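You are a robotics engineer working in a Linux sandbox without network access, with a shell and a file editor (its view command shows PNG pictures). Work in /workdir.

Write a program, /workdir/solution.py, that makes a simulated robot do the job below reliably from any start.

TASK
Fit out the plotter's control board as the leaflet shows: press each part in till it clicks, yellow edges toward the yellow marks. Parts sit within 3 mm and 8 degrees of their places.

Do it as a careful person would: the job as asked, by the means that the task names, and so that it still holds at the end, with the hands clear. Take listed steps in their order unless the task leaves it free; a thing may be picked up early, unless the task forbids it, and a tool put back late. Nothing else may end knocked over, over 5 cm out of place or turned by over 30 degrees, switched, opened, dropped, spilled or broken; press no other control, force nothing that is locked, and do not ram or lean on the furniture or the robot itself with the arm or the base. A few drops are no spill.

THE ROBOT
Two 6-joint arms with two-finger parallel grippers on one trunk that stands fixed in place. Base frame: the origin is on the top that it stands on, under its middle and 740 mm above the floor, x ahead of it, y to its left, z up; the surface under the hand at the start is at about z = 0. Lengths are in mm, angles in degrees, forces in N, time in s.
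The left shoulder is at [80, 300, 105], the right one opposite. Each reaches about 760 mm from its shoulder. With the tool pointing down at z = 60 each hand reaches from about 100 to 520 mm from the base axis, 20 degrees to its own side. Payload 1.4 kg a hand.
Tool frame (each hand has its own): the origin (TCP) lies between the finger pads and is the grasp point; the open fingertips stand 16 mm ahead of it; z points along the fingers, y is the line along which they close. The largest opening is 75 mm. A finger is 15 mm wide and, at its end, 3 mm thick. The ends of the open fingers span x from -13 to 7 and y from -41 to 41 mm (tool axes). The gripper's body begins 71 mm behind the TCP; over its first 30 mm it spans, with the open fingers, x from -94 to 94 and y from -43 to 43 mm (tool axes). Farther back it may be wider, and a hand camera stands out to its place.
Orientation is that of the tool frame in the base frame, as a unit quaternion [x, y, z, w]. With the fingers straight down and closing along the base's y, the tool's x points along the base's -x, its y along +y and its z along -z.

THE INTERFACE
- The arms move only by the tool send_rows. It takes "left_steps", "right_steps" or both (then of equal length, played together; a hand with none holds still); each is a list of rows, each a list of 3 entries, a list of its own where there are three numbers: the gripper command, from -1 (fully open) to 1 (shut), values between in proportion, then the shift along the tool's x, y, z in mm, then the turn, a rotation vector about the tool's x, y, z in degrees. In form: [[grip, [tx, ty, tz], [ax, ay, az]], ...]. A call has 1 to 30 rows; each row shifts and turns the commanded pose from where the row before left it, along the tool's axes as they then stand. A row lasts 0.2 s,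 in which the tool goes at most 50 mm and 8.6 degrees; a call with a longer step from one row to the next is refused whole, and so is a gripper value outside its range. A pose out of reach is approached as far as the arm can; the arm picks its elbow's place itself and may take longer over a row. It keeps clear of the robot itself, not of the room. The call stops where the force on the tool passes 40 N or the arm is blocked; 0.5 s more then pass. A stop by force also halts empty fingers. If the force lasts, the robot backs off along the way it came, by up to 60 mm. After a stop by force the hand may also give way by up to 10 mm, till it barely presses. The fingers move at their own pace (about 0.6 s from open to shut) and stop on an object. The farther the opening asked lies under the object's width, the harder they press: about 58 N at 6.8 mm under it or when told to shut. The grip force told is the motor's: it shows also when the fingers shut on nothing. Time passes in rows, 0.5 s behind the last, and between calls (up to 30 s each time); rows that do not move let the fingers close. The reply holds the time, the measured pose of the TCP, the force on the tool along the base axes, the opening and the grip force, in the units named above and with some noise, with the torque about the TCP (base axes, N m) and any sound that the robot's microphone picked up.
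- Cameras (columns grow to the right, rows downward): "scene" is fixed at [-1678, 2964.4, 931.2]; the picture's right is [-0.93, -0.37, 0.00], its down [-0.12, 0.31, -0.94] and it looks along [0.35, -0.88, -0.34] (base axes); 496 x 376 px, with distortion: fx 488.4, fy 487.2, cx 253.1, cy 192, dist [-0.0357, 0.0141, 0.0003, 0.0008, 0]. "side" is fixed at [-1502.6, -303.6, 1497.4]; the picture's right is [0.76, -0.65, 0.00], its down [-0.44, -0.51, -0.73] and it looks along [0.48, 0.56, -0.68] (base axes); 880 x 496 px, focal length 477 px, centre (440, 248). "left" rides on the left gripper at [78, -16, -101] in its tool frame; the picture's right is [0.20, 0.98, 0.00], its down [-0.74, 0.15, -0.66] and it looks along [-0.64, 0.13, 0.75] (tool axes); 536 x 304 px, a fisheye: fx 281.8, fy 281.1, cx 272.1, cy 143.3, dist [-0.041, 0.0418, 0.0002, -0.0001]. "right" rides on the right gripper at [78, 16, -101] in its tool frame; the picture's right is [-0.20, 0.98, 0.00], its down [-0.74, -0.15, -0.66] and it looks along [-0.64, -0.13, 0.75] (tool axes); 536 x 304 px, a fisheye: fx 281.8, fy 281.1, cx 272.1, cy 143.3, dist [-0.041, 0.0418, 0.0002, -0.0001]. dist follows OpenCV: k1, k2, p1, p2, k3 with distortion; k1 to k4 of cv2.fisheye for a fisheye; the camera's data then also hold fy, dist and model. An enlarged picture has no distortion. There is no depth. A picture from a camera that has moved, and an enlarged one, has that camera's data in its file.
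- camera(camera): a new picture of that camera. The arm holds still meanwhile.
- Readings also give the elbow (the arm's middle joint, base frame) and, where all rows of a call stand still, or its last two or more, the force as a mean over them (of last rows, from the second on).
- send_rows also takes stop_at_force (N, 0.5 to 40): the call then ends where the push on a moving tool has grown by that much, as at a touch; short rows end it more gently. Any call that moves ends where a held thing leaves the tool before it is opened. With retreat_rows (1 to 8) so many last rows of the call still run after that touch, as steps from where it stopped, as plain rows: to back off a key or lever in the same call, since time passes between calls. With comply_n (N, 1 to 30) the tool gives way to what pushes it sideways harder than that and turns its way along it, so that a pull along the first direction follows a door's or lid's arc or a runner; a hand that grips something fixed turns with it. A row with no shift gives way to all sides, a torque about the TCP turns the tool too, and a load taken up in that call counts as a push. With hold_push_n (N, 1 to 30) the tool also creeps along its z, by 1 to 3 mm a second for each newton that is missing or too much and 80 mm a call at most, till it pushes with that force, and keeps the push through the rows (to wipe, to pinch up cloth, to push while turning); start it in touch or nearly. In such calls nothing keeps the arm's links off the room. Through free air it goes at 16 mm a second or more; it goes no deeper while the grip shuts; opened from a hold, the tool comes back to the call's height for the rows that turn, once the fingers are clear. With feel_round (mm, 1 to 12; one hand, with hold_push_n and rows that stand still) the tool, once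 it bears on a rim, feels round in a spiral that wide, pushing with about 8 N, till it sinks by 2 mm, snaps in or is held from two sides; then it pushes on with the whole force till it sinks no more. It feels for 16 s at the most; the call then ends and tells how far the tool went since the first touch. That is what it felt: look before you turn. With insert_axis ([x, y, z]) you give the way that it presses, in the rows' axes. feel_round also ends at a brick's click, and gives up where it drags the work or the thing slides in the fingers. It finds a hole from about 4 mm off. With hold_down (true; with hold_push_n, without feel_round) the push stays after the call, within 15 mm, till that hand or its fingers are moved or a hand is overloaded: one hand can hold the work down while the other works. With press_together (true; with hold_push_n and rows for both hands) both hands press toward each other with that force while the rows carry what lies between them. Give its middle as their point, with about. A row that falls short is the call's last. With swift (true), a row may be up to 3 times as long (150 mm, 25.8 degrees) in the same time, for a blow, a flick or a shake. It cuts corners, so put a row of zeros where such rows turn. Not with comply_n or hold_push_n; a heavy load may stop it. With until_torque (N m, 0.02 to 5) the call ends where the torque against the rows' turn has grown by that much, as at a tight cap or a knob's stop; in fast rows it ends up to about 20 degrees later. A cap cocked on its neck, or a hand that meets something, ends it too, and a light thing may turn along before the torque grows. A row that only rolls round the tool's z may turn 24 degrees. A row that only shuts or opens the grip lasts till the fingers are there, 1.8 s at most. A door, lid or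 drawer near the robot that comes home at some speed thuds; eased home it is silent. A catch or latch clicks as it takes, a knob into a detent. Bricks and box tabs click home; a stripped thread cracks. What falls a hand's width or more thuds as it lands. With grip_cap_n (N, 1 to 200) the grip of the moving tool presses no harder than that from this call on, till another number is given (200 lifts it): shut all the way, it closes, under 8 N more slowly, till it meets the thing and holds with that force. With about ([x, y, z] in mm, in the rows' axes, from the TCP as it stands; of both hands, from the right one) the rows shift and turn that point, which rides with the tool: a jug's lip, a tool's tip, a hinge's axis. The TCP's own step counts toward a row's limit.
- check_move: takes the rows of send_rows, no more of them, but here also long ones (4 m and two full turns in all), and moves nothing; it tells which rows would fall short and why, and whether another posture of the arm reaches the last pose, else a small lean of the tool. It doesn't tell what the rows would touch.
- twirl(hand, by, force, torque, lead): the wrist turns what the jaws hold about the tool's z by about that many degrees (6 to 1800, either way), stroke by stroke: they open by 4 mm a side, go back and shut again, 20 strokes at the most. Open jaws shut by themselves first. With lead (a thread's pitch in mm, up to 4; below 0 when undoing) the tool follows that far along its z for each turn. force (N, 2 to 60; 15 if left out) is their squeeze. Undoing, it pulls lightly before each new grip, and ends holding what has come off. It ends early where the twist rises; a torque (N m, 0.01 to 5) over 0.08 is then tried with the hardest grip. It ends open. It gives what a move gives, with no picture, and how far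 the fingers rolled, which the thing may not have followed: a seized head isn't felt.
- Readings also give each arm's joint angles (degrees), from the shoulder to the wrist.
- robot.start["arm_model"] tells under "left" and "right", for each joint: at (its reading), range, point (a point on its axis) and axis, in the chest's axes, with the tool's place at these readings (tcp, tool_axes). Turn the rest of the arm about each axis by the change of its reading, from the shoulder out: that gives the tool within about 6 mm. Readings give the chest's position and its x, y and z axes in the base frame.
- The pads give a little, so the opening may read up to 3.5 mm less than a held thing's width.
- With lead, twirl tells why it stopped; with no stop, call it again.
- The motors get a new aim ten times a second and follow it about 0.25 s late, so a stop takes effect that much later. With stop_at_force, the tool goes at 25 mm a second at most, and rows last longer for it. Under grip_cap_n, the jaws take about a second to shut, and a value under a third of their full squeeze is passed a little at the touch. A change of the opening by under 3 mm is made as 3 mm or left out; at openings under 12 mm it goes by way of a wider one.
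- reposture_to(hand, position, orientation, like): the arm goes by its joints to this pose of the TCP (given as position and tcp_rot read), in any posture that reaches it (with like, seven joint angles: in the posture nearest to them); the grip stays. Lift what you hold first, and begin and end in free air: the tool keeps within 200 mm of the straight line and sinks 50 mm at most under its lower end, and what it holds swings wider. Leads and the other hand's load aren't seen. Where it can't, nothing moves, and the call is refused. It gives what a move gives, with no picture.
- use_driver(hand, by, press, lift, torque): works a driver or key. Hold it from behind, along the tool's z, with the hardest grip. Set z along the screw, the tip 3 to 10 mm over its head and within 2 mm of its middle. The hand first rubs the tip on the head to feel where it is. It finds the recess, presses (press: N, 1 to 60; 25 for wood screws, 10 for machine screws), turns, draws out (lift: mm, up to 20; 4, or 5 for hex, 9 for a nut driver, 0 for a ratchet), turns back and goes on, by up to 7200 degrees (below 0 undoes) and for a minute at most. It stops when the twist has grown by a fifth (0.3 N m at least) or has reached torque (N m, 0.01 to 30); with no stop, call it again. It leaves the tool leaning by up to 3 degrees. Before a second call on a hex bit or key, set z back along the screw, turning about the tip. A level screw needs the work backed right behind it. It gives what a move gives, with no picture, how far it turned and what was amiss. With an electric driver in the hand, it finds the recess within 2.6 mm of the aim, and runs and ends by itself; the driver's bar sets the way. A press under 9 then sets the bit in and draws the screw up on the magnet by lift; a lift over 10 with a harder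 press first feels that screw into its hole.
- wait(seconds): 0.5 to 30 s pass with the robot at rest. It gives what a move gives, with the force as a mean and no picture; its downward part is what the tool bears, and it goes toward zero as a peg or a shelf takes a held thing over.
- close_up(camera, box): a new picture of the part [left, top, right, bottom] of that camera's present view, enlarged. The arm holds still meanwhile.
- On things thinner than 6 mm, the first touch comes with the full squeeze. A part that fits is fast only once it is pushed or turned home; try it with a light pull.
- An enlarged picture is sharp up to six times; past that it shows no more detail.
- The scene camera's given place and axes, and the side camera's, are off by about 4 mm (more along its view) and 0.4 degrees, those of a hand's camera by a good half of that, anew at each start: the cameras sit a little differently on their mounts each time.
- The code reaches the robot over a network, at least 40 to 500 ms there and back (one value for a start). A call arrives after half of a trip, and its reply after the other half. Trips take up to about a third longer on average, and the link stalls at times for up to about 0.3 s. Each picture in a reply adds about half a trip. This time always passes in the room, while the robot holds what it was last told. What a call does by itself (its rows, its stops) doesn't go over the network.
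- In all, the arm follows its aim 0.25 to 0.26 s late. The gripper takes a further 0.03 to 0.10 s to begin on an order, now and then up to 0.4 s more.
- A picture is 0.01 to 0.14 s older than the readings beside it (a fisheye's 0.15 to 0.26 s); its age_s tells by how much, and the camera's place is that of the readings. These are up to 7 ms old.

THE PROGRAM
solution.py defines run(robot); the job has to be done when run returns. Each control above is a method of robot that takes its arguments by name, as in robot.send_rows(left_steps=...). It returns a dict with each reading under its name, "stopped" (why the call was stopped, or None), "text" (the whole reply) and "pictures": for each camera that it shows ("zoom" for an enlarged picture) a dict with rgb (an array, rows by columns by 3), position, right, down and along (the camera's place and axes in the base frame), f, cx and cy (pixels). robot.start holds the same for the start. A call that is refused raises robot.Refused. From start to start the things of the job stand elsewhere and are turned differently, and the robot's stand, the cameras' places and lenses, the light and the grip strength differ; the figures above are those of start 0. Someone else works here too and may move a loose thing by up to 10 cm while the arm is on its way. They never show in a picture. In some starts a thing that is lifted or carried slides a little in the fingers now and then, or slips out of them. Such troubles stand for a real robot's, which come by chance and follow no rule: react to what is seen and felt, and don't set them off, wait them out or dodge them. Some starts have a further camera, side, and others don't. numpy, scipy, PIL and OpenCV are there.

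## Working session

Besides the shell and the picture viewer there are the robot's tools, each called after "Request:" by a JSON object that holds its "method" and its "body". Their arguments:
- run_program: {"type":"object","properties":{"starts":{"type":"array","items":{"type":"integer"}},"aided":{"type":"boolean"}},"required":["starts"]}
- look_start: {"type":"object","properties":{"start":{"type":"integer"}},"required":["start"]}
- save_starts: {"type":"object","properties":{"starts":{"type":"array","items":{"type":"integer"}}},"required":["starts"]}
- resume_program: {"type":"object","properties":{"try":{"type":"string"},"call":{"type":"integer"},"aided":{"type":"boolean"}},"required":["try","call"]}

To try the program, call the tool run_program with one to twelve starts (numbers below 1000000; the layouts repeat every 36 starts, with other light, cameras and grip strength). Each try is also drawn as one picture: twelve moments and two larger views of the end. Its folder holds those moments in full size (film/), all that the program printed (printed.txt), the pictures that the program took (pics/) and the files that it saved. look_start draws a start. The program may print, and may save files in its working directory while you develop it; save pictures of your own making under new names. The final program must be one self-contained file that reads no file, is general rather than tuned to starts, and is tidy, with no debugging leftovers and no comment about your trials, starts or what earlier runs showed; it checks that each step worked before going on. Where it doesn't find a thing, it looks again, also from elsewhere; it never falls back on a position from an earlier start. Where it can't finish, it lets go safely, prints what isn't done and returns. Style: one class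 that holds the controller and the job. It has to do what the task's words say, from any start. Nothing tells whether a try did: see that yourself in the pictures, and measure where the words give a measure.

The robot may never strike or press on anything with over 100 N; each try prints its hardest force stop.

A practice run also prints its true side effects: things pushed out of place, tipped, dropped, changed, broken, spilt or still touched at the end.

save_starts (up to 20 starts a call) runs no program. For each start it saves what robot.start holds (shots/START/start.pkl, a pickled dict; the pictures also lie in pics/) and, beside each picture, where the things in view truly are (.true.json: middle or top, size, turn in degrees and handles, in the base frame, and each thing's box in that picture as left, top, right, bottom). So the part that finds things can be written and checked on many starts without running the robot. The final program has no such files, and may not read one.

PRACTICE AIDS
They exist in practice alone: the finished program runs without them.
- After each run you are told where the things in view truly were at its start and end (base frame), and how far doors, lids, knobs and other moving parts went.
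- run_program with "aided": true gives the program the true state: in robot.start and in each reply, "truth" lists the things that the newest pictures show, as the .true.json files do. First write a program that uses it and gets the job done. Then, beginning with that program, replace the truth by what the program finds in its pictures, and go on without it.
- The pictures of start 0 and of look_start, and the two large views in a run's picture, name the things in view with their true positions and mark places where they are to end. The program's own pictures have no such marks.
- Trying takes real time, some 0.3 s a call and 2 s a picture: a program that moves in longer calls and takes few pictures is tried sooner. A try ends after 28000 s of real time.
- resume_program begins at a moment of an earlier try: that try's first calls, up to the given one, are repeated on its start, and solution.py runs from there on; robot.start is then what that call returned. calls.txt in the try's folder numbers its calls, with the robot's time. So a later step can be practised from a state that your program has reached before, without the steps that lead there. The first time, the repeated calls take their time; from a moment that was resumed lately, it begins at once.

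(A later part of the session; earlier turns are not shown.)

```bash
cd /workdir; wc -l src/*.py; ls runs | tail -20
```

```text
   281 src/a_geom.py
   100 src/b_shape.py
     6 src/build.py
    37 src/c_view.py
   195 src/d_seeing.py
   155 src/e_things.py
   206 src/g_search.py
   111 src/h_grasp.py
    84 src/i_jam.py
   230 src/m_arm.py
   120 src/n_look.py
   190 src/o_survey.py
   282 src/p_parts.py
    99 src/p_stuck.py
   228 src/q_fit.py
     2 src/z_run.py
  2326 total
035_start4
035_start6
035_start9
036_start0
036_start12
036_start13
036_start16
036_start4
036_start6
036_start7
036_start9
037_start0
037_start4
038_start12
038_start13
038_start16
038_start4
038_start6
038_start9
039_start13
```

```bash
cd /workdir; cat src/m_arm.py
```

```text
# ---------------------------------------------------------------- the controller and the job

class Setback(Exception):
    """A step did not come off."""


NOMINAL = {hand: arm_model(hand) for hand in SIDE}
USUAL_ERRORS = np.array([0, 0, -1, 0, 0, 0, .05, .2, .35, 0, 0, -.6, 0, 0])
ERROR_SPREAD = np.array([1.5, 1.5, 2.5, 3, 3, 3.5, .05, .2, .5, 6, 5, 3, .6, .7])
DEADBAND = np.array([.2, .45, .35, .28, .35, .3])
FIXED = np.array([cuboid((-40, -35, 0), (35, 35, 900))]
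                 + [cuboid((0, y - 50, 0), (110, y + 50, 150)) for y in (300, -300)]
                 + [cuboid((15, y - 105, 0), (105, y + 105, 22)) for y in (300, -300)])
PARKED = np.array([5., -30, 105, 75, 90, 0])
LOOKOUT = np.array([45., -5, 105, 70, 90, 0])
CRUISE = 60.
HOVER = 45.
APPROACH = 65.
HANDOVER = 25.


class Fitter:
    def __init__(self, robot):
        self.robot, self.readings, pictures = robot, robot.start, robot.start['pictures']
        self.random = np.random.default_rng(0)
        self.arm = {hand: arm_model(hand, USUAL_ERRORS) for hand in SIDE}
        self.command = {hand: self.joints(hand) for hand in SIDE}
        self.sag = {hand: np.zeros(6) for hand in SIDE}
        self.unsure = set(SIDE)
        self.grip = {hand: -1. for hand in SIDE}
        self.lens = {hand: lens_of(pictures[hand]) for hand in SIDE}
        self.mount = {hand: inv(forward(NOMINAL[hand], self.joints(hand))) @ camera_pose(pictures[hand]) for hand in SIDE}
        self.gain = {hand: BENCH / bench_colour([pictures[hand]['rgb']]) for hand in SIDE}
        self.sightings, self.overviews, self.board, self.holders, self.parts = [], [], None, {}, []
        self.clicked, self.setbacks = False, 0
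        self.leaflet = placed(shift(440, 0, 0) @ turn(1, 20), cuboid((0, -700, -100), (300, 700, 400)))

    # ------------------------------------------------------------ the arms

    def joints(self, hand):
        rotation = Rotation.from_quat(self.readings[hand + '_tcp_rot']).as_matrix()
        joints = backward(NOMINAL[hand], pose(rotation, self.readings[hand + '_position']))
        coarse = np.delete(self.readings[hand + '_joint angles'], 2)
        return joints if np.abs(joints - coarse).max() < 1 else coarse

    def tool(self, hand):
        return forward(self.arm[hand], self.joints(hand))

    def width(self, hand):
        return self.readings[hand + '_width']

    def listen(self):
        heard = self.readings.get('heard', '')
        self.clicked = (self.clicked or 'snap' in heard or 'click' in heard) and 'pop' not in heard

    def anchor(self, hand):
        """Sets the command to where the arm stands, since rows are counted from it."""
        joints = self.joints(hand)
        T = forward(NOMINAL[hand], joints)
        self.command[hand] = joints
        with suppress(self.robot.Refused):
            self.readings = self.robot.reposture_to(hand=hand, position=T[:3, 3].tolist(), like=np.insert(joints, 2, 0).tolist(),
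                                                    orientation=Rotation.from_matrix(T[:3, :3]).as_quat().tolist())
            self.unsure.discard(hand)

    def rows(self, hand, commands):
        tools = forward(NOMINAL[hand], np.r_[[self.command[hand]], commands])
        return {hand + '_steps': [[self.grip[hand], step[:3, 3].tolist(), twist(step).tolist()]
                                  for step in inv(tools[:-1]) @ tools[1:]]}

    def send(self, hand, stops, speed=45., **options):
        """Plays joint commands from stop to stop, in rows no longer than speed. Tells whether they all ran."""
        commands = np.concatenate([paced(NOMINAL[hand], a, b, speed) for a, b in zip([self.command[hand], *stops], stops)])
        for part in np.split(commands, range(30, len(commands), 30)):
            rows = self.rows(hand, part)
            near_other = norm(forward(self.arm[hand], part)[:, :3, 3] - self.tool(OTHER[hand])[:3, 3]).min() < 350
            if near_other and len(part) > 4 and 'would meet' in self.robot.check_move(**rows)['text']:
                return False
            self.readings = self.robot.send_rows(**rows, **options)
            self.listen()
            self.command[hand] = part[-1]
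            if self.readings['stopped'] or 'out of reach' in self.readings['text']:
                self.command[hand] = self.joints(hand)
                self.unsure.add(hand)
                return False
        return True

    def follow(self, hand, stops):
        """Goes through the given joint angles, with the command ahead by what friction and weight take."""
        stops = stops + self.sag[hand] + DEADBAND * np.clip(np.diff([self.joints(hand), *stops], axis=0) / .15, -1, 1)
        if not self.send(hand, [*stops, stops[-1]]):
            raise Setback('the arm was stopped on its way')

    def settle(self, hand, goal, tolerance):
        """Creeps up on joint angles till the fingertips are within the tolerance."""
        stuck = np.zeros(6)
        for _ in range(5):
            before = self.joints(hand)
            error = difference(forward(self.arm[hand], goal), self.tool(hand), 10 * Z)
            if norm(error[:3]) < tolerance and norm(error[3:]) < 1.2 * tolerance:
                return
            way = np.sign(goal - before) * (np.abs(goal - before) > tolerance * np.array([.06, .06, .06, .12, .15, .3]))
            lead = np.maximum(way * (self.command[hand] - self.sag[hand] - before), .7 * DEADBAND) + stuck
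            self.send(hand, [np.where(way, goal + self.sag[hand] + way * lead, self.command[hand])] * 2)
            stuck = .25 * DEADBAND * (np.abs(self.joints(hand) - before) < .02) * np.abs(way)

    def glide(self, hand, T, speed=12., tolerance=None):
        """Takes the tool along a straight line to a pose nearby."""
        start = self.tool(hand)
        step = difference(T, start)
        shares = np.linspace(0, 1, int(norm(step[:3]) / speed) + 2)[1:]
        stops = backward(self.arm[hand], np.array([nudge(start, share * step, np.zeros(3)) for share in shares]))
        if slack(self.arm[hand], stops).min() < -1:
            raise Setback('the pose is out of reach')
        self.follow(hand, stops)
        if tolerance:
            self.settle(hand, stops[-1], tolerance)

    def lift(self, hand, rise):
        self.glide(hand, shift(0, 0, rise) @ self.tool(hand))

    def descend(self, hand, T, tolerance=.5):
        """Goes to a place above a pose, and from there straight down to it."""
        self.travel(hand, backward(self.arm[hand], shift(0, 0, HOVER) @ T))
        self.glide(hand, shift(0, 0, 12) @ T, 12, tolerance)
        self.glide(hand, T, 5, tolerance)

    def wait(self, seconds):
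        self.readings = self.robot.wait(seconds=seconds)

    def bear(self, hand, joints, force, rows=1, **options):
        """Commands the arm so that, at these joint angles, the fingertips bear on something with this force."""
        return self.send(hand, [joints + jacobian(self.arm[hand], joints) @ force / STIFFNESS] * rows, 20, **options)

    def set_width(self, hand, width, **options):
        self.grip[hand] = float(np.clip(1 - 2 * width / OPEN, -1, 1))
        self.send(hand, [self.command[hand]], **options)

    def load(self, hand):
        return next((part for part in self.parts if part.hand == hand), None)

    def arm_solids(self, hand, joints=None):
        upper, fore, wrist, tool = links(self.arm[hand], self.joints(hand) if joints is None else joints)
        return np.r_[placed(tool, gripper_solids(hand, round(self.width(hand), 1))),
                     [placed(wrist, cuboid((-35, -45, -40), (110, 45, 45))), placed(fore, cuboid((0, -40, 0), (275, 40, 95))),
                      placed(upper, cuboid((-35, -45, 0), (35, 45, 300)))]]

    def clearance(self, hand, joints, solids, floor=0., loaded=True):
        """The least gap between the arm with its load and the solids or a level floor, for each set of joint angles."""
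        points, part = np.r_[finger_points(round(self.width(hand)))[::7], body_points(hand)], self.load(hand)
        if part and loaded:
            points = np.r_[points, carry(part.held, part.shape.corners[::3])]
        points, limbs = carry(forward(self.arm[hand], joints), points), arm_points(self.arm[hand], joints)
        return np.min([gap(points, solids).min(-1), points[..., 2].min(-1) - floor, own_room(joints),
                       gap(limbs[..., 4:, :], solids).min(-1) - 40], 0)

    def bench(self):
        """How far the bench top goes to the right and to the left; the board is at its middle."""
        return np.array([-410, 410]) if self.board is None else self.board[1, 3] + np.array([-650, 650])

    def furniture(self):
        beyond = [cuboid((-900, y, -900), (2000, y + 900, 2000)) for y in self.bench() + (-915, 15)]
        return np.r_[FIXED, beyond, [self.leaflet]]

    def surroundings(self, hand):
        return np.r_[self.furniture(), self.arm_solids(OTHER[hand]) - (0, 0, 0, 25)]

    def route(self, hand, goal):
        """Joint angles to pass through on a free way to the goal."""
        start, solids, arm = self.joints(hand), self.surroundings(hand), self.arm[hand]
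        ends = self.clearance(hand, np.array([start, goal]), solids, 55)

        def free(a, b):
            way = np.linspace(a, b, int(np.abs(b - a).max() / 2.5) + 3)
            tcp = forward(arm, np.r_[way, [start, goal]])[:, :3, 3]
            wanted = np.minimum(15, (ends - 2 + .2 * norm(tcp[:-2, None] - tcp[-2:])).min(1))
            return (self.clearance(hand, way, solids, 55) > wanted).all()

        if free(start, goal):
            return [goal]
        trees = [[start]], [[goal]]
        for count in range(600):
            near_end, far_end = trees[count % 2], trees[1 - count % 2]
            spread = self.random.uniform(2, 10 + count / 4)
            point = (start + self.random.uniform(-.1, 1.1) * (goal - start) if count % 3 else near_end[0][0])
            point = point + spread * (self.random.normal(size=6) - (0, .7, 0, 0, 0, 0))
            if slack(arm, point) > 2:
                near_way, far_way = (min(tree, key=lambda way: norm(way[-1] - point)) for tree in (near_end, far_end))
                if free(near_way[-1], point):
                    near_end.append(near_way + [point])
                    if free(point, far_way[-1]):
                        way = (near_way + [point] + far_way[::-1])[::1 if count % 2 == 0 else -1]
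                        for k in range(len(way) - 2, 0, -1):
                            if free(way[k - 1], way[k + 1]):
                                del way[k]
                        return way[1:]
        raise Setback('there is no free way for the arm')

    def travel(self, hand, goal):
        """Moves through free air to the given joint angles, and notes how far the joints sag there."""
        if slack(self.arm[hand], goal) < -1:
            raise Setback('the pose is out of reach')
        if hand in self.unsure:
            self.anchor(hand)
        stops = [self.joints(hand), *self.route(hand, goal)]
        far = np.abs(goal - stops[0]).max() > 12
        if far:
            self.sag[hand] = np.zeros(6)
        self.follow(hand, stops[1:])
        if far:
            sag = self.command[hand] - self.joints(hand) - DEADBAND * np.clip(goal - stops[-2], -1, 1)
            self.sag[hand] = np.clip(sag - np.clip(sag, -.25, .25), -2, 2)

    def effort(self, hand, joints):
        """Roughly the seconds that it takes to go to these joint angles."""
        return np.abs(joints - self.joints(hand)).max(-1) / 35

    def parking(self, hand):
        options = PARKED - np.outer((0,) if self.board is None else (55, 40, 25, 10, 0), np.eye(6)[0])
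        return options[np.argmax(np.minimum(self.clearance(hand, options, self.furniture(), loaded=False), 30))]

    def park(self, hand):
        """Takes a hand up and out of the other's way. Where that other hand bars the way, it goes first."""
        if np.abs(self.joints(hand) - self.parking(hand)).max() > 3:
            try:
                self.travel(hand, self.parking(hand))
            except Setback:
                if not self.load(OTHER[hand]):
                    self.travel(OTHER[hand], self.parking(OTHER[hand]))
                self.travel(hand, self.parking(hand))
```

```bash
cd /workdir; cat src/p_parts.py
```

```text
    # ------------------------------------------------------------ planning how to hold a part

    def access(self, hand, shape, T, ways, play, solids, force=0):
        """The cost for a hand to come down with each of some grasps on a part at T, and to press it with a force;
        infinite where it can't."""
        arm, tools, cost = self.arm[hand], T @ ways.tool, np.full(len(ways.width), np.inf)
        k = np.nonzero((tools[:, 2, 2] < -.6) & (np.abs(tools[:, 2, 1]) < .5))[0]
        joints = backward(arm, np.array([tools[k], shift(0, 0, headroom(shape, T)) @ tools[k]]))
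        reach = slack(arm, joints).min(0)
        k, joints, reach = k[reach > 1.5], joints[:, reach > 1.5], reach[reach > 1.5]
        if len(k):
            space = np.minimum(*(room(hand, tools[k], ways.width[k] + extra, solids) for extra in (play, -1.5)))
            k, joints, reach, space = k[space > .3], joints[:, space > .3], reach[space > .3], space[space > .3]
            free = self.clearance(hand, joints, self.furniture(), -99, False).min(0)
            cost[k] = np.where(free > 2, 10 / space + 60 / reach + 60 / np.maximum(free, 2) + 8 * (1 + tools[k, 2, 2])
                               + 60 * tools[k, 2, 1] ** 2 + 4 * np.maximum(force - strength(arm, joints[0]), 0), np.inf)
        return cost

    def placing(self, hand, part, ways, goals):
        """The cost of setting a part down at each goal with each grasp."""
        solids, seated = self.things(part), goals[:, 2, 3] > BOARD_TOP
        sights = unit((goals[:, None] @ ways.tool @ self.mount[hand])[..., :3, 3] - goals[:, None, :3, 3])
        return (np.array([self.access(hand, part.shape, goal, ways, 6, solids, force) for goal, force in zip(goals, 27 * seated)])
                + 60 * np.maximum(.6 - sights[..., 2], 0) * seated[:, None])

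    def relays(self, part, goals, count=50):
        """For each hand, some grasps to take a part over with, and what it costs from there to bring it to a goal."""
        ways = grasps(part.kind)
        last = {hand: cheapest(ways, self.placing(hand, part, ways, goals).min(0), count, self.random) for hand in SIDE}
        relays = {}
        for hand in SIDE:
            between, final = cheapest(ways, 0, min(count, 150), self.random), some(last[OTHER[hand]], slice(100))
            between.cost += HANDOVER + (passing(part.shape, hand, between, final) + final.cost).min(1, initial=np.inf)
            relays[hand] = Record(**{name: np.r_[values, vars(between)[name]] for name, values in vars(last[hand]).items()})
        return relays

    def prospects(self, hand, part, ways, goals, relays):
        """What it costs to bring a part from each grasp to a goal: at once, and by way of each of the other hand's relays."""
        onward = relays[OTHER[hand]]
        return self.placing(hand, part, ways, goals).min(0), HANDOVER + passing(part.shape, hand, ways, onward) + onward.cost

    def grounded(self, part):
        """A lying part's pose, raised or lowered onto what seems to bear it."""
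        corners, heights = carry(part.T, part.shape.corners), np.arange(-9, 9, .5)
        points = corners[corners[:, 2] < corners[:, 2].min() + 2] + heights[:, None, None] * Z
        clear = np.minimum(gap(points, near(self.things(part), middle(part), 60)), points[..., 2]).min(1) > -.1
        return shift(0, 0, min(heights[1:][clear[1:] & ~clear[:-1]], key=abs, default=0)) @ part.T

    def pickup(self, part, goals, relays, count=60):
        """The cost, hand and grasp of the best way to pick a part up. The choice is the more varied, the more went wrong."""
        ways, solids, best = grasps(part.kind), self.things(part), (np.inf, None, None)
        holder = self.holder_of(part)
        for hand in SIDE:
            cost = self.access(hand, part.shape, self.grounded(part), ways, 5, solids)
            if holder is not None:
                cost += 2 * max(norm((holder - self.arm[OTHER[hand]].base)[:2, 3]) - 610, 0)
            options = cheapest(ways, cost, 400, self.random, 4)
            direct = cheapest(options, self.placing(hand, part, options, goals).min(0), 1, self.random, .3 + 2 * self.setbacks)
            others = cheapest(ways, cost, count, self.random, 2 + self.setbacks)
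            others.cost += self.prospects(hand, part, others, goals, relays)[1].min(1, initial=np.inf)
            for choice in direct, others:
                if choice.cost.min(initial=np.inf) < best[0]:
                    best = choice.cost.min(), hand, some(choice, choice.cost.argmin())
        return best

    def pokes(self, hand, points, lean, solids, paths=np.zeros((1, 1, 3))):
        """Poses in which the shut fingertips come down on some of these points and can slide along the paths from there.
        Returns the points' indices, the poses and their joint angles."""
        bearing, tilt, roll = self.random.uniform(0, (360, lean, 360), (len(points), 3)).T
        tools = shift(points) @ turn(2, bearing) @ turn(1, 180 - tilt) @ turn(2, roll) @ shift(-1, 0, -TIP)
        tools[:, 2, 3] += points[:, 2] - carry(tools, finger_points(0))[..., 2].min(1)
        stations = shift(paths) @ tools
        joints = backward(self.arm[hand], np.r_[stations, shift(0, 0, HOVER) @ stations[[0, -1]]])
        k = np.nonzero(slack(self.arm[hand], joints).min(0) > 3)[0][:500]
        k = k[self.clearance(hand, joints[:, k], self.surroundings(hand), -99).min(0) > 2]
        for station in stations:
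            k = k[room(hand, shift(0, 0, 2.5) @ station[k], np.zeros(len(k)), solids) > 1.5] if len(k) else k
        if not len(k):
            raise Setback('there is no room for the fingers')
        return k, tools[k], joints[0, k]

    # ------------------------------------------------------------ taking, passing and setting down

    def track(self, hand, part, shift_error, turn_error):
        """Takes a close look at a part that the hand is about to take."""
        view = self.masked(self.picture(hand, middle(part), part.shape.radius + 3 * shift_error + 4), part)
        if part.hand:
            view.blockers[9:21] = placed(part.T @ inv(part.held), gripper_solids(part.hand, round(part.width, 1)))
        found = rated(part.shape, view, part.T, shift_error + 1, turn_error + 2)
        if not found.good and not (found.fit > .6 and found.count > 80):
            found = hypotheses(part.kind, view, middle(part))[0]
            part.sure = found.good and norm(difference(found.T, part.T)[3:]) < 25
            if not part.sure:
                raise Setback('the part is not where it was')
        if not note(part, found, view, loosened(part, shift_error, turn_error)):
            raise Setback('the part lies the other way round')

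    def inspect(self, hand, part, errors=(1.5, .4, 1.5, 1.5, 5, 1.5)):
        """Looks how a part sits in the fingers, given the errors along the tool's axes. False if it is the other way round."""
        part.T = self.tool(hand) @ part.held
        view = self.masked(self.picture(hand, middle(part), part.shape.radius + 8), part)
        axes = np.kron(np.eye(2), view.tool[:3, :3])
        for doubt in (1, 3):
            known = Record(T=view.tool @ part.held, weight=axes @ np.diag((doubt * np.array(errors)) ** -2.) @ axes.T)
            found = scored(part.shape, view, hunt(part.shape, view, known))
            if found.good or found.fit > .55 and found.count > 80:
                same = note(part, found, view, loosened(known, 3, 3))
                part.held = inv(view.tool) @ part.T
                return same
        return True

    def check_hold(self, part):
        if self.width(part.hand) < part.width - min(3.5, part.width / 2):
            part.T, part.hand, part.sure = self.tool(part.hand) @ part.held, None, False
            raise Setback('the part has left the fingers')

    def clasp(self, hand, part, way):
        """Shuts the fingers on a part, and checks by their gap that they have it. One in the other hand is tugged at first."""
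        self.set_width(hand, 0)
        if part.hand:
            joints = self.joints(hand)
            for force in (5, 0):
                self.bear(hand, joints, -force * self.tool(hand)[:3, 2], 2)
        if not -2.2 < self.width(hand) - way.width < 1.2:
            self.set_width(hand, way.width + 10)
            self.glide(hand, self.tool(hand) @ shift(0, 0, -45))
            part.sure = False
            raise Setback('the fingers did not shut on the part')
        held = inv(self.tool(hand)) @ part.T
        held[1, 3] += (carry(inv(way.tool), part.shape.centre) - carry(held, part.shape.centre))[1]
        part.hand, part.held, part.width, part.misses = hand, held, self.width(hand), 0

    def take(self, hand, part, way):
        """Picks a lying part up."""
        tool, openings = part.T @ way.tool, np.minimum(way.width + np.array([14., 10, 7, 5]), OPEN)
        space = room(hand, np.array([self.grounded(part) @ way.tool] * 4), openings, self.things(part))
        up, rise = unit(Z - tool[2, 1] * tool[:3, 1]), headroom(part.shape, part.T)
        self.park(OTHER[hand])
        self.set_width(hand, openings[np.argmax(np.minimum(space, openings / 5 - way.width / 5))])
        self.travel(hand, backward(self.arm[hand], shift(0, 0, rise) @ tool))
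        self.track(hand, part, 2, 1)
        self.glide(hand, shift(14 * up) @ part.T @ way.tool)
        self.track(hand, part, .7, .4)
        if carry(part.T @ way.tool, finger_points(0))[:, 2].min() < lowest(part.shape, part.T) + 2.5:
            self.glide(hand, shift(5 * up) @ part.T @ way.tool, 5, .5)
            self.glide(hand, shift(-2 * up) @ part.T @ way.tool, 5)
        else:
            self.glide(hand, part.T @ way.tool, 5, .5)
        self.clasp(hand, part, way)
        height, part.moves = self.tool(hand)[2, 3], 0
        try:
            self.unnest(part)
            self.lift(hand, height + rise - self.tool(hand)[2, 3])
            if self.tool(hand)[2, 3] < height + rise - 12:
                raise Setback('the part does not come up')
        except Setback:
            part.sure = False
            self.let_go(part)
            raise
        self.check_hold(part)
        self.inspect(hand, part)

    def meeting(self, giver, part, way):
        """The giver's joint angles at which the other hand can come up to the part and the giver can draw back."""
        taker, count = OTHER[giver], 15000
        poses = pose(Rotation.random(count, self.random).as_matrix(), self.random.uniform((240, -90, 130), (400, 90, 260), (count, 3)))
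        strokes = shift(np.outer((0, -.5, -1), APPROACH * Z))[:, None]
        joints = {giver: backward(self.arm[giver], poses @ inv(part.held) @ strokes), taker: backward(self.arm[taker], poses @ way.tool @ strokes)}
        reach = np.min([slack(self.arm[hand], joints[hand]) for hand in SIDE], (0, 1))
        best = np.inf, None
        for k in np.nonzero(reach > 6)[0][:80]:
            free = min(self.clearance(hand, joints[hand][:, k], self.furniture(), 60).min() for hand in SIDE)
            apart = min(gap(arm_points(self.arm[hand], joints[hand][0, k]), self.arm_solids(OTHER[hand], joints[OTHER[hand]][0, k])).min()
                        for hand in SIDE)
            cost = 200 / reach[k] + 200 / max(free, 1) + 600 / max(apart - 50, 1) + sum(self.effort(hand, joints[hand][0, k]) for hand in SIDE)
            if free > 12 and apart > 65 and cost < best[0]:
                best = cost, joints[giver][0, k]
        return best[1]

    def hand_over(self, part, way, joints):
        """Passes a part to the other hand, with the giver at these joint angles."""
        giver, taker, width = part.hand, OTHER[part.hand], part.width
        self.park(taker)
        self.set_width(taker, way.width + 10)
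        self.travel(giver, joints)
        self.check_hold(part)
        self.inspect(giver, part, (1, .4, 1, 1, 3, 1))
        try:
            self.travel(taker, backward(self.arm[taker], part.T @ way.tool @ shift(0, 0, -APPROACH)))
            self.track(taker, part, 4, 1.5)
            for distance in (30, 12):
                self.glide(taker, part.T @ way.tool @ shift(0, 0, -distance))
                with suppress(Setback):
                    self.track(taker, part, .7, .4)
            self.glide(taker, part.T @ way.tool, 5, .5)
            self.clasp(taker, part, way)
        except Setback:
            self.back_off(taker, part)
            raise
        self.set_width(giver, width + 9)
        self.back_off(giver, part)
        self.check_hold(part)
        self.inspect(taker, part)

    def back_off(self, hand, part):
        """Draws an empty hand back from a part in the other one."""
        distance = APPROACH - norm(self.tool(hand)[:3, 3] - middle(part))
        if distance > 0:
            self.glide(hand, self.tool(hand) @ shift(0, 0, -distance))
        self.park(hand)

    def let_go(self, part):
        """Opens the fingers just enough and draws them up from a part that stands by itself."""
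        hand, part.T = part.hand, self.tool(part.hand) @ part.held
        self.anchor(hand)
        self.set_width(hand, part.width + 6.5)
        part.hand, part.weight = None, belief(part.T, 2, 4).weight
        self.lift(hand, headroom(part.shape, part.T))

    def resting_places(self, part, count):
        """Poses in which a part would lie by itself on the bare bench top, with room round it."""
        places = self.random.uniform((140, -330, 2), (460, 330, 2), (600, 3)) + self.board[1, 3] * Y
        places = places[gap(places + 4 * Z, np.r_[self.things(part), self.furniture()]) > 45][:count]
        rests = resting_poses(part.kind)
        return shift(places) @ turn(2, self.random.uniform(0, 360, len(places))) @ rests[np.arange(len(places)) % len(rests)]

    def set_aside(self, part):
        """Lays the held part on the bench top: so that it lies steadily, or else as it hangs from the fingers."""
        hand, goals, way = part.hand, self.resting_places(part, 200), one_way(inv(part.held), part.width + .8)
        hanging = shift(goals[:, :3, 3]) @ turn(2, self.random.uniform(0, 360, len(goals))) @ turn(0, 180) @ part.held
        hanging[:, 2, 3] += 2 - np.minimum(lowest(part.shape, hanging), (hanging @ way.tool[0])[:, 2, 3] - TIP)
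        cost = self.placing(hand, part, way, np.r_[goals, hanging])[:, 0] + np.repeat([0, 60], len(goals))
        if not np.isfinite(cost.min(initial=np.inf)):
            raise Setback('there is no place to lay the part')
        self.park(OTHER[hand])
        self.descend(hand, shift(-Z) @ np.r_[goals, hanging][np.argmin(cost + self.random.uniform(0, 3, len(cost)))] @ way.tool[0], 1)
        self.let_go(part)
        part.sure = False

    def pass_on(self, part, onward, costs):
        """Hands the part over with the best grasp for which both arms can meet. Tells whether there was one."""
        order = np.argsort(costs + 2 * self.setbacks * self.random.gumbel(size=len(costs)))
        for k in order[:min(12, np.isfinite(costs).sum())]:
            joints = self.meeting(part.hand, part, some(onward, k))
            if joints is not None:
                self.hand_over(part, some(onward, k), joints)
                return True
        return False

    def shove(self, part):
        """Pushes a part that lies where it can't be taken toward more open ground."""
        T, solids, count = self.grounded(part), self.things(part), 3000
        corners, ways = carry(T, part.shape.corners), turn(2, self.random.uniform(0, 360, count))[:, :3, 0]
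        moves, centre = ways * self.random.uniform(20, 60, (count, 1)), carry(T, part.shape.centre)
        starts = centre + ways * (((corners - centre) @ ways.T).min(0) - self.random.uniform(7, 12, count))[:, None]
        starts[:, 2] = corners[:, 2].min() + self.random.uniform(0, .4, count) * (np.ptp(corners[:, 2]) - 4)
        swept = corners + np.linspace(0, 1, 6)[1:, None, None, None] * moves[:, None] + 2 * Z
        ends, around = centre + moves, near(np.r_[solids, self.furniture()], centre, 130)
        out = np.hypot(ends[:, 0] - 60, np.abs(ends[:, 1]) - 300)
        cost = (20 * (gap(swept, around).min((0, 2)) < 0) - gap(ends + 4 * Z, around).clip(0, 45) / 2
                + np.maximum(np.abs(out - 300) - 100, 0) / 2 + self.random.gumbel(size=count))
        options, paths = [], np.linspace(0, 1, 4)[:, None, None] * (moves + 7 * ways)
        for hand in SIDE:
            self.park(hand)
            self.set_width(hand, 0)
        for hand in SIDE:
            with suppress(Setback):
                k, tools, _ = self.pokes(hand, starts, 50, solids, paths)
                gaps = gap(carry(tools, finger_points(0)), placed(T, part.shape.solids)).min(1)
                options += [(cost[i] + 5 * tool[2, 2], hand, tool, paths[-1, i]) for i, tool in zip(k[gaps > 3], tools[gaps > 3])]
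        if not options:
            raise Setback(f'the {part.kind} is out of reach')
        _, hand, tool, path = min(options, key=lambda option: option[0])
        self.travel(hand, backward(self.arm[hand], shift(0, 0, HOVER) @ tool))
        before, part.sure = middle(part), False
        with suppress(Setback):
            self.track(hand, part, 3, 1.5)
        tool = shift(middle(part) - before) @ tool
        self.descend(hand, tool)
        part.T, part.sure = shift(path) @ part.T, False
        self.glide(hand, shift(path) @ tool, 4)
        self.glide(hand, shift(.9 * path + HOVER * Z) @ tool)
```

```bash
cd /workdir; cat src/q_fit.py src/z_run.py
```

```text
    # ------------------------------------------------------------ fitting parts

    def watch(self, part, T):
        """Brings the other camera to where it sees the held part at T, across the line of sight of the hand's own.
        Returns the hands whose cameras have it in view."""
        hand, other, point = part.hand, OTHER[part.hand], carry(T, part.shape.centre)
        arm, raised = (self.arm_solids(hand, backward(self.arm[hand], shift(0, 0, rise) @ T @ inv(part.held))) for rise in (0, 30))
        own, corners = unit(point - carry(T @ inv(part.held), self.mount[hand][:3, 3])), carry(T, part.shape.corners)
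        options = np.concatenate([self.vantages(other, point, distance, (18, 60), 2500) for distance in (215, 270, 340, 420)])
        options = options[self.clearance(other, options, np.r_[arm, raised]) > 32]
        eyes, solids = (forward(self.arm[other], options) @ self.mount[other])[:, :3, 3], np.r_[arm, near(self.lying(), point, 60)]
        cost = 30 * (unit(point - eyes) @ own) ** 2 + norm(point - eyes) / 30 + self.effort(other, options)
        best = np.argsort(cost)[:120]
        cost = cost[best] + [40 * hidden(eye, corners, solids, -.5).mean() for eye in eyes[best]]
        for k in best[np.argsort(cost)[:3]]:
            with suppress(Setback):
                self.travel(other, options[k])
                return hand, other
        return hand,

    def sight_socket(self, hand, seat):
        """A close look at a socket, and the board's place as this hand finds it."""
        view = self.picture(hand, carry(self.board @ seat, 12 * Z), 62)
        masked = self.masked(view, with_board=False)
        found = refine(board_shape(), [masked], belief(self.board, 2.5, .4), reaches=(14, 10, 6, 4, 3, 2))
        if found.fit < .5:
            found = hunt(board_shape(), masked, belief(self.board, 4, .6))
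        if found.fit < .45:
            raise Setback('the socket is not to be seen')
        return view, found.T

    def on_board(self, view, board, part):
        """The view with the board and the other parts as things that may hide this one."""
        view = self.masked(view, part, False)
        view.blockers = np.r_[view.blockers, near(placed(board, board_shape().solids), middle(part), 45)]
        return view

    def sight_fit(self, part, seat, hands, doubt=1):
        """Finds with these hands' cameras how the part sits in the fingers, and where its seat is for the hand that has it."""
        (own, board), views = self.sight_socket(part.hand, seat), []
        for hand in hands[1:]:
            with suppress(Setback):
                other, seen = self.sight_socket(hand, seat)
                other.eye = board @ inv(seen) @ other.eye
                views.append(other)
        known = belief(own.tool @ part.held, doubt, 1.5 * doubt)
        part.T = known.T
        views = [self.on_board(view, board, part) for view in (own, *views)]
        found = refine(part.shape, views, known, reaches=(8, 5, 3, 2, 2))
        if doubt > 1 or found.fit < .6:
            for first, second in itertools.permutations(views * 2 if len(views) == 1 else views):
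                start = hunt(part.shape, second, loosened(hunt(part.shape, first, known), 1.5, 1.5)).T
                found = max(found, refine(part.shape, views, known, start, (5, 3, 2, 2)), key=lambda each: each.fit)
        if found.fit < .45:
            raise Setback('the part does not sit in the fingers as it should')
        part.T = found.T
        same = all(right_way_round(part, part.T, view) for view in views)
        part.held = inv(own.tool) @ part.T
        if not same:
            raise Setback('the part is the wrong way round')
        return board @ seat

    def enter(self, part, seat, hands, goal, aside):
        """Lines the held part up over its socket and lets it down on it. Returns the seat's place."""
        hand, rim = part.hand, KINDS[part.kind].shoulder
        for _ in range(4):
            self.glide(hand, shift(*aside, rim + 2.5) @ goal @ inv(part.held), 5, .3)
            goal = self.sight_fit(part, seat, hands)
            if astray(part, shift(*aside, 0) @ goal) < .7:
                break
        self.glide(hand, shift(*aside, rim - 2.5) @ goal @ inv(part.held), 5)
        self.bear(hand, self.joints(hand), -6 * Z, 2)
        return self.sight_fit(part, seat, hands)

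    def press(self, hand):
        """Presses straight down, ever harder, till there is a click."""
        start = self.tool(hand)
        for force in np.unique(np.minimum((14, 22, 28, 34), strength(self.arm[hand], self.joints(hand)))):
            joints = backward(self.arm[hand], shift((self.tool(hand) - start)[2, 3] * Z) @ start)
            if not self.bear(hand, joints, -force * Z, 4) or self.clicked:
                break
        self.anchor(hand)

    def insert(self, part, step, seat):
        """Brings the held part over its socket and presses it in."""
        hand, rim, goal = part.hand, KINDS[part.kind].shoulder, self.board @ seat
        self.park(OTHER[hand])
        self.travel(hand, backward(self.arm[hand], shift(0, 0, headroom(part.shape, goal)) @ goal @ inv(part.held)))
        self.check_hold(part)
        if not self.inspect(hand, part, (1, .4, 1, 1, 3, 1)):
            raise Setback('the part is the wrong way round')
        hands = self.watch(part, shift(0, 0, rim) @ goal)
        self.glide(hand, shift(0, 0, rim + 14) @ goal @ inv(part.held))
        goal, self.clicked = self.sight_fit(part, seat, hands, 2), False
        for count in range(6):
            goal = self.enter(part, seat, hands, goal, .25 * count * unit(self.random.normal(size=2)))
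            if astray(part, goal) < 1.4 or (part.T - goal)[2, 3] < rim - 1.5:
                self.press(hand)
                goal = goal if self.clicked else self.sight_fit(part, seat, hands, 2)
            if self.clicked or (part.T - goal)[2, 3] < rim - 2.2 and astray(part, goal) < 2.5 and count:
                self.let_go(part)
                return self.confirm(part, step, seat)
            self.bear(hand, self.joints(hand), np.zeros(3))
            self.lift(hand, rim + 2.5 - (part.T - goal)[2, 3])
        raise Setback(f'the {part.kind} does not go in')

    def confirm(self, part, step, seat):
        """Looks whether a part that has clicked sits home in its socket. Otherwise it counts as loose, to be taken anew."""
        eyes = []
        for _ in range(4 * self.clicked):
            view, board = self.sight_socket(self.face(middle(part), eyes), seat)
            found = rated(part.shape, self.on_board(view, board, part), board @ seat @ shift(Z), (.5, .5, 2), 3)
            error = inv(board @ seat) @ found.T
            if found.good and norm(error[:3, 3]) < 2.5 and error[2, 2] > np.cos(np.radians(6)):
                part.T, part.step = self.board @ seat, step
                return
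            eyes.append(view.eye[:3, 3])
        raise Setback(f'the {part.kind} does not sit in its socket')

    # ------------------------------------------------------------ the job

    def in_the_way(self, goal, part):
        """A loose part that lies too near to where another is to go."""
        corners = carry(goal, np.r_[part.shape.corners, [part.shape.centre]])
        return next((other for other in self.loose() if other is not part
                     and min(gap(corners, placed(other.T, other.shape.solids)).min(),
                             gap(carry(other.T, other.shape.corners), placed(goal, part.shape.solids)).min()) < 12), None)

    def deliver(self, part, step):
        """Makes the next move with a held part: fits it, or gets a better hold for that."""
        seats, way = seats_of(*STEPS[step]), one_way(inv(part.held), part.width + .8)
        part.moves += 1
        if part.moves > 6:
            return self.set_aside(part)
        goals = self.board @ seats
        direct = self.placing(part.hand, part, way, goals)[:, 0] + 25 * part.misses
        if direct.min() > 45:
            relays = self.relays(part, goals, 800)
            costs = self.prospects(part.hand, part, way, goals, relays)[1][0]
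            if costs.min(initial=np.inf) < direct.min() and self.pass_on(part, relays[OTHER[part.hand]], costs):
                return
        if direct.min() > 100:
            return self.set_aside(part)
        part.misses += 1
        self.insert(part, step, seats[direct.argmin()])

    def fetch(self, choice, goals):
        """Takes the handiest of some parts for a goal. Where none can be brought there, moves one to a better place."""
        for count, places in (60, goals), (250, goals), (60, self.resting_places(choice[0], 12)):
            relays = self.relays(choice[0], places, count)
            (_, hand, way), part = min(((self.pickup(part, places, relays, count), part) for part in choice), key=lambda plan: plan[0][0])
            if hand and self.setbacks % 5 < 4:
                return self.take(hand, part, way)
        self.setbacks += 1
        self.shove(part)

    def advance(self, step):
        """Makes the next move toward one of the leaflet's steps."""
        kind, goals = STEPS[step][0], self.board @ seats_of(*STEPS[step])
        held = next((part for part in self.parts if part.hand), None)
        choice = [part for part in self.loose() if part.kind == kind]
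        stuck = [part for part in self.loose() if self.jammed(part)]
        if held:
            wanted = held.kind == kind and not self.in_the_way(goals[0], held)
            return self.deliver(held, step) if wanted else self.set_aside(held)
        if stuck:
            return self.ease(min(stuck, key=lambda part: way_out(part.kind, inv(self.board) @ part.T)))
        if not choice:
            self.search()
            raise Setback(f'no {kind} is to be found')
        other = self.in_the_way(goals[0], new_part(kind, goals[0]))
        if other and other.kind != kind:
            return self.fetch([other], self.resting_places(other, 12))
        self.fetch([other] if other else choice, goals)

    def recover(self):
        """Lifts the hands clear and looks again for the parts that are in doubt."""
        for hand in SIDE:
            if hand in self.unsure:
                self.anchor(hand)
            rise = CRUISE + 10 - self.tool(hand)[2, 3]
            if rise > 12:
                with suppress(Setback):
                    self.lift(hand, rise)
        doubtful = [part for part in self.loose() if not part.sure]
        for part in doubtful:
            self.forget(part)
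        if doubtful:
            self.search(middle(doubtful[0]))

    def accomplish(self, step):
        """Works toward a step till it is done, and tries anew after setbacks."""
        self.setbacks = 0
        for _ in range(200):
            if any(part.step == step for part in self.parts):
                return
            try:
                self.recover()
                self.advance(step)
            except (Setback, self.robot.Refused, ValueError):
                self.setbacks += 1
                if self.setbacks > 20:
                    raise
        raise Setback(f'the {STEPS[step][0]} gets no nearer to its socket')

    def finish(self):
        """Leaves the hands empty and clear."""
        for _ in range(3):
            with suppress(Setback, self.robot.Refused, ValueError):
                for part in self.parts:
                    if part.hand:
                        self.set_aside(part)
        for hand in SIDE:
            for _ in range(3):
                with suppress(Setback, self.robot.Refused):
                    self.park(hand)

    def work(self):
        try:
            self.calibrate()
            self.search()
            for step in range(len(STEPS)):
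                self.accomplish(step)
        except (Setback, self.robot.Refused, ValueError) as trouble:
            print('Stopped:', trouble)
        self.finish()
        for step in sorted(set(range(len(STEPS))) - {part.step for part in self.parts}):
            print(f'Not done: step {step + 1}, the {STEPS[step][0]}.')
def run(robot):
    Fitter(robot).work()
```

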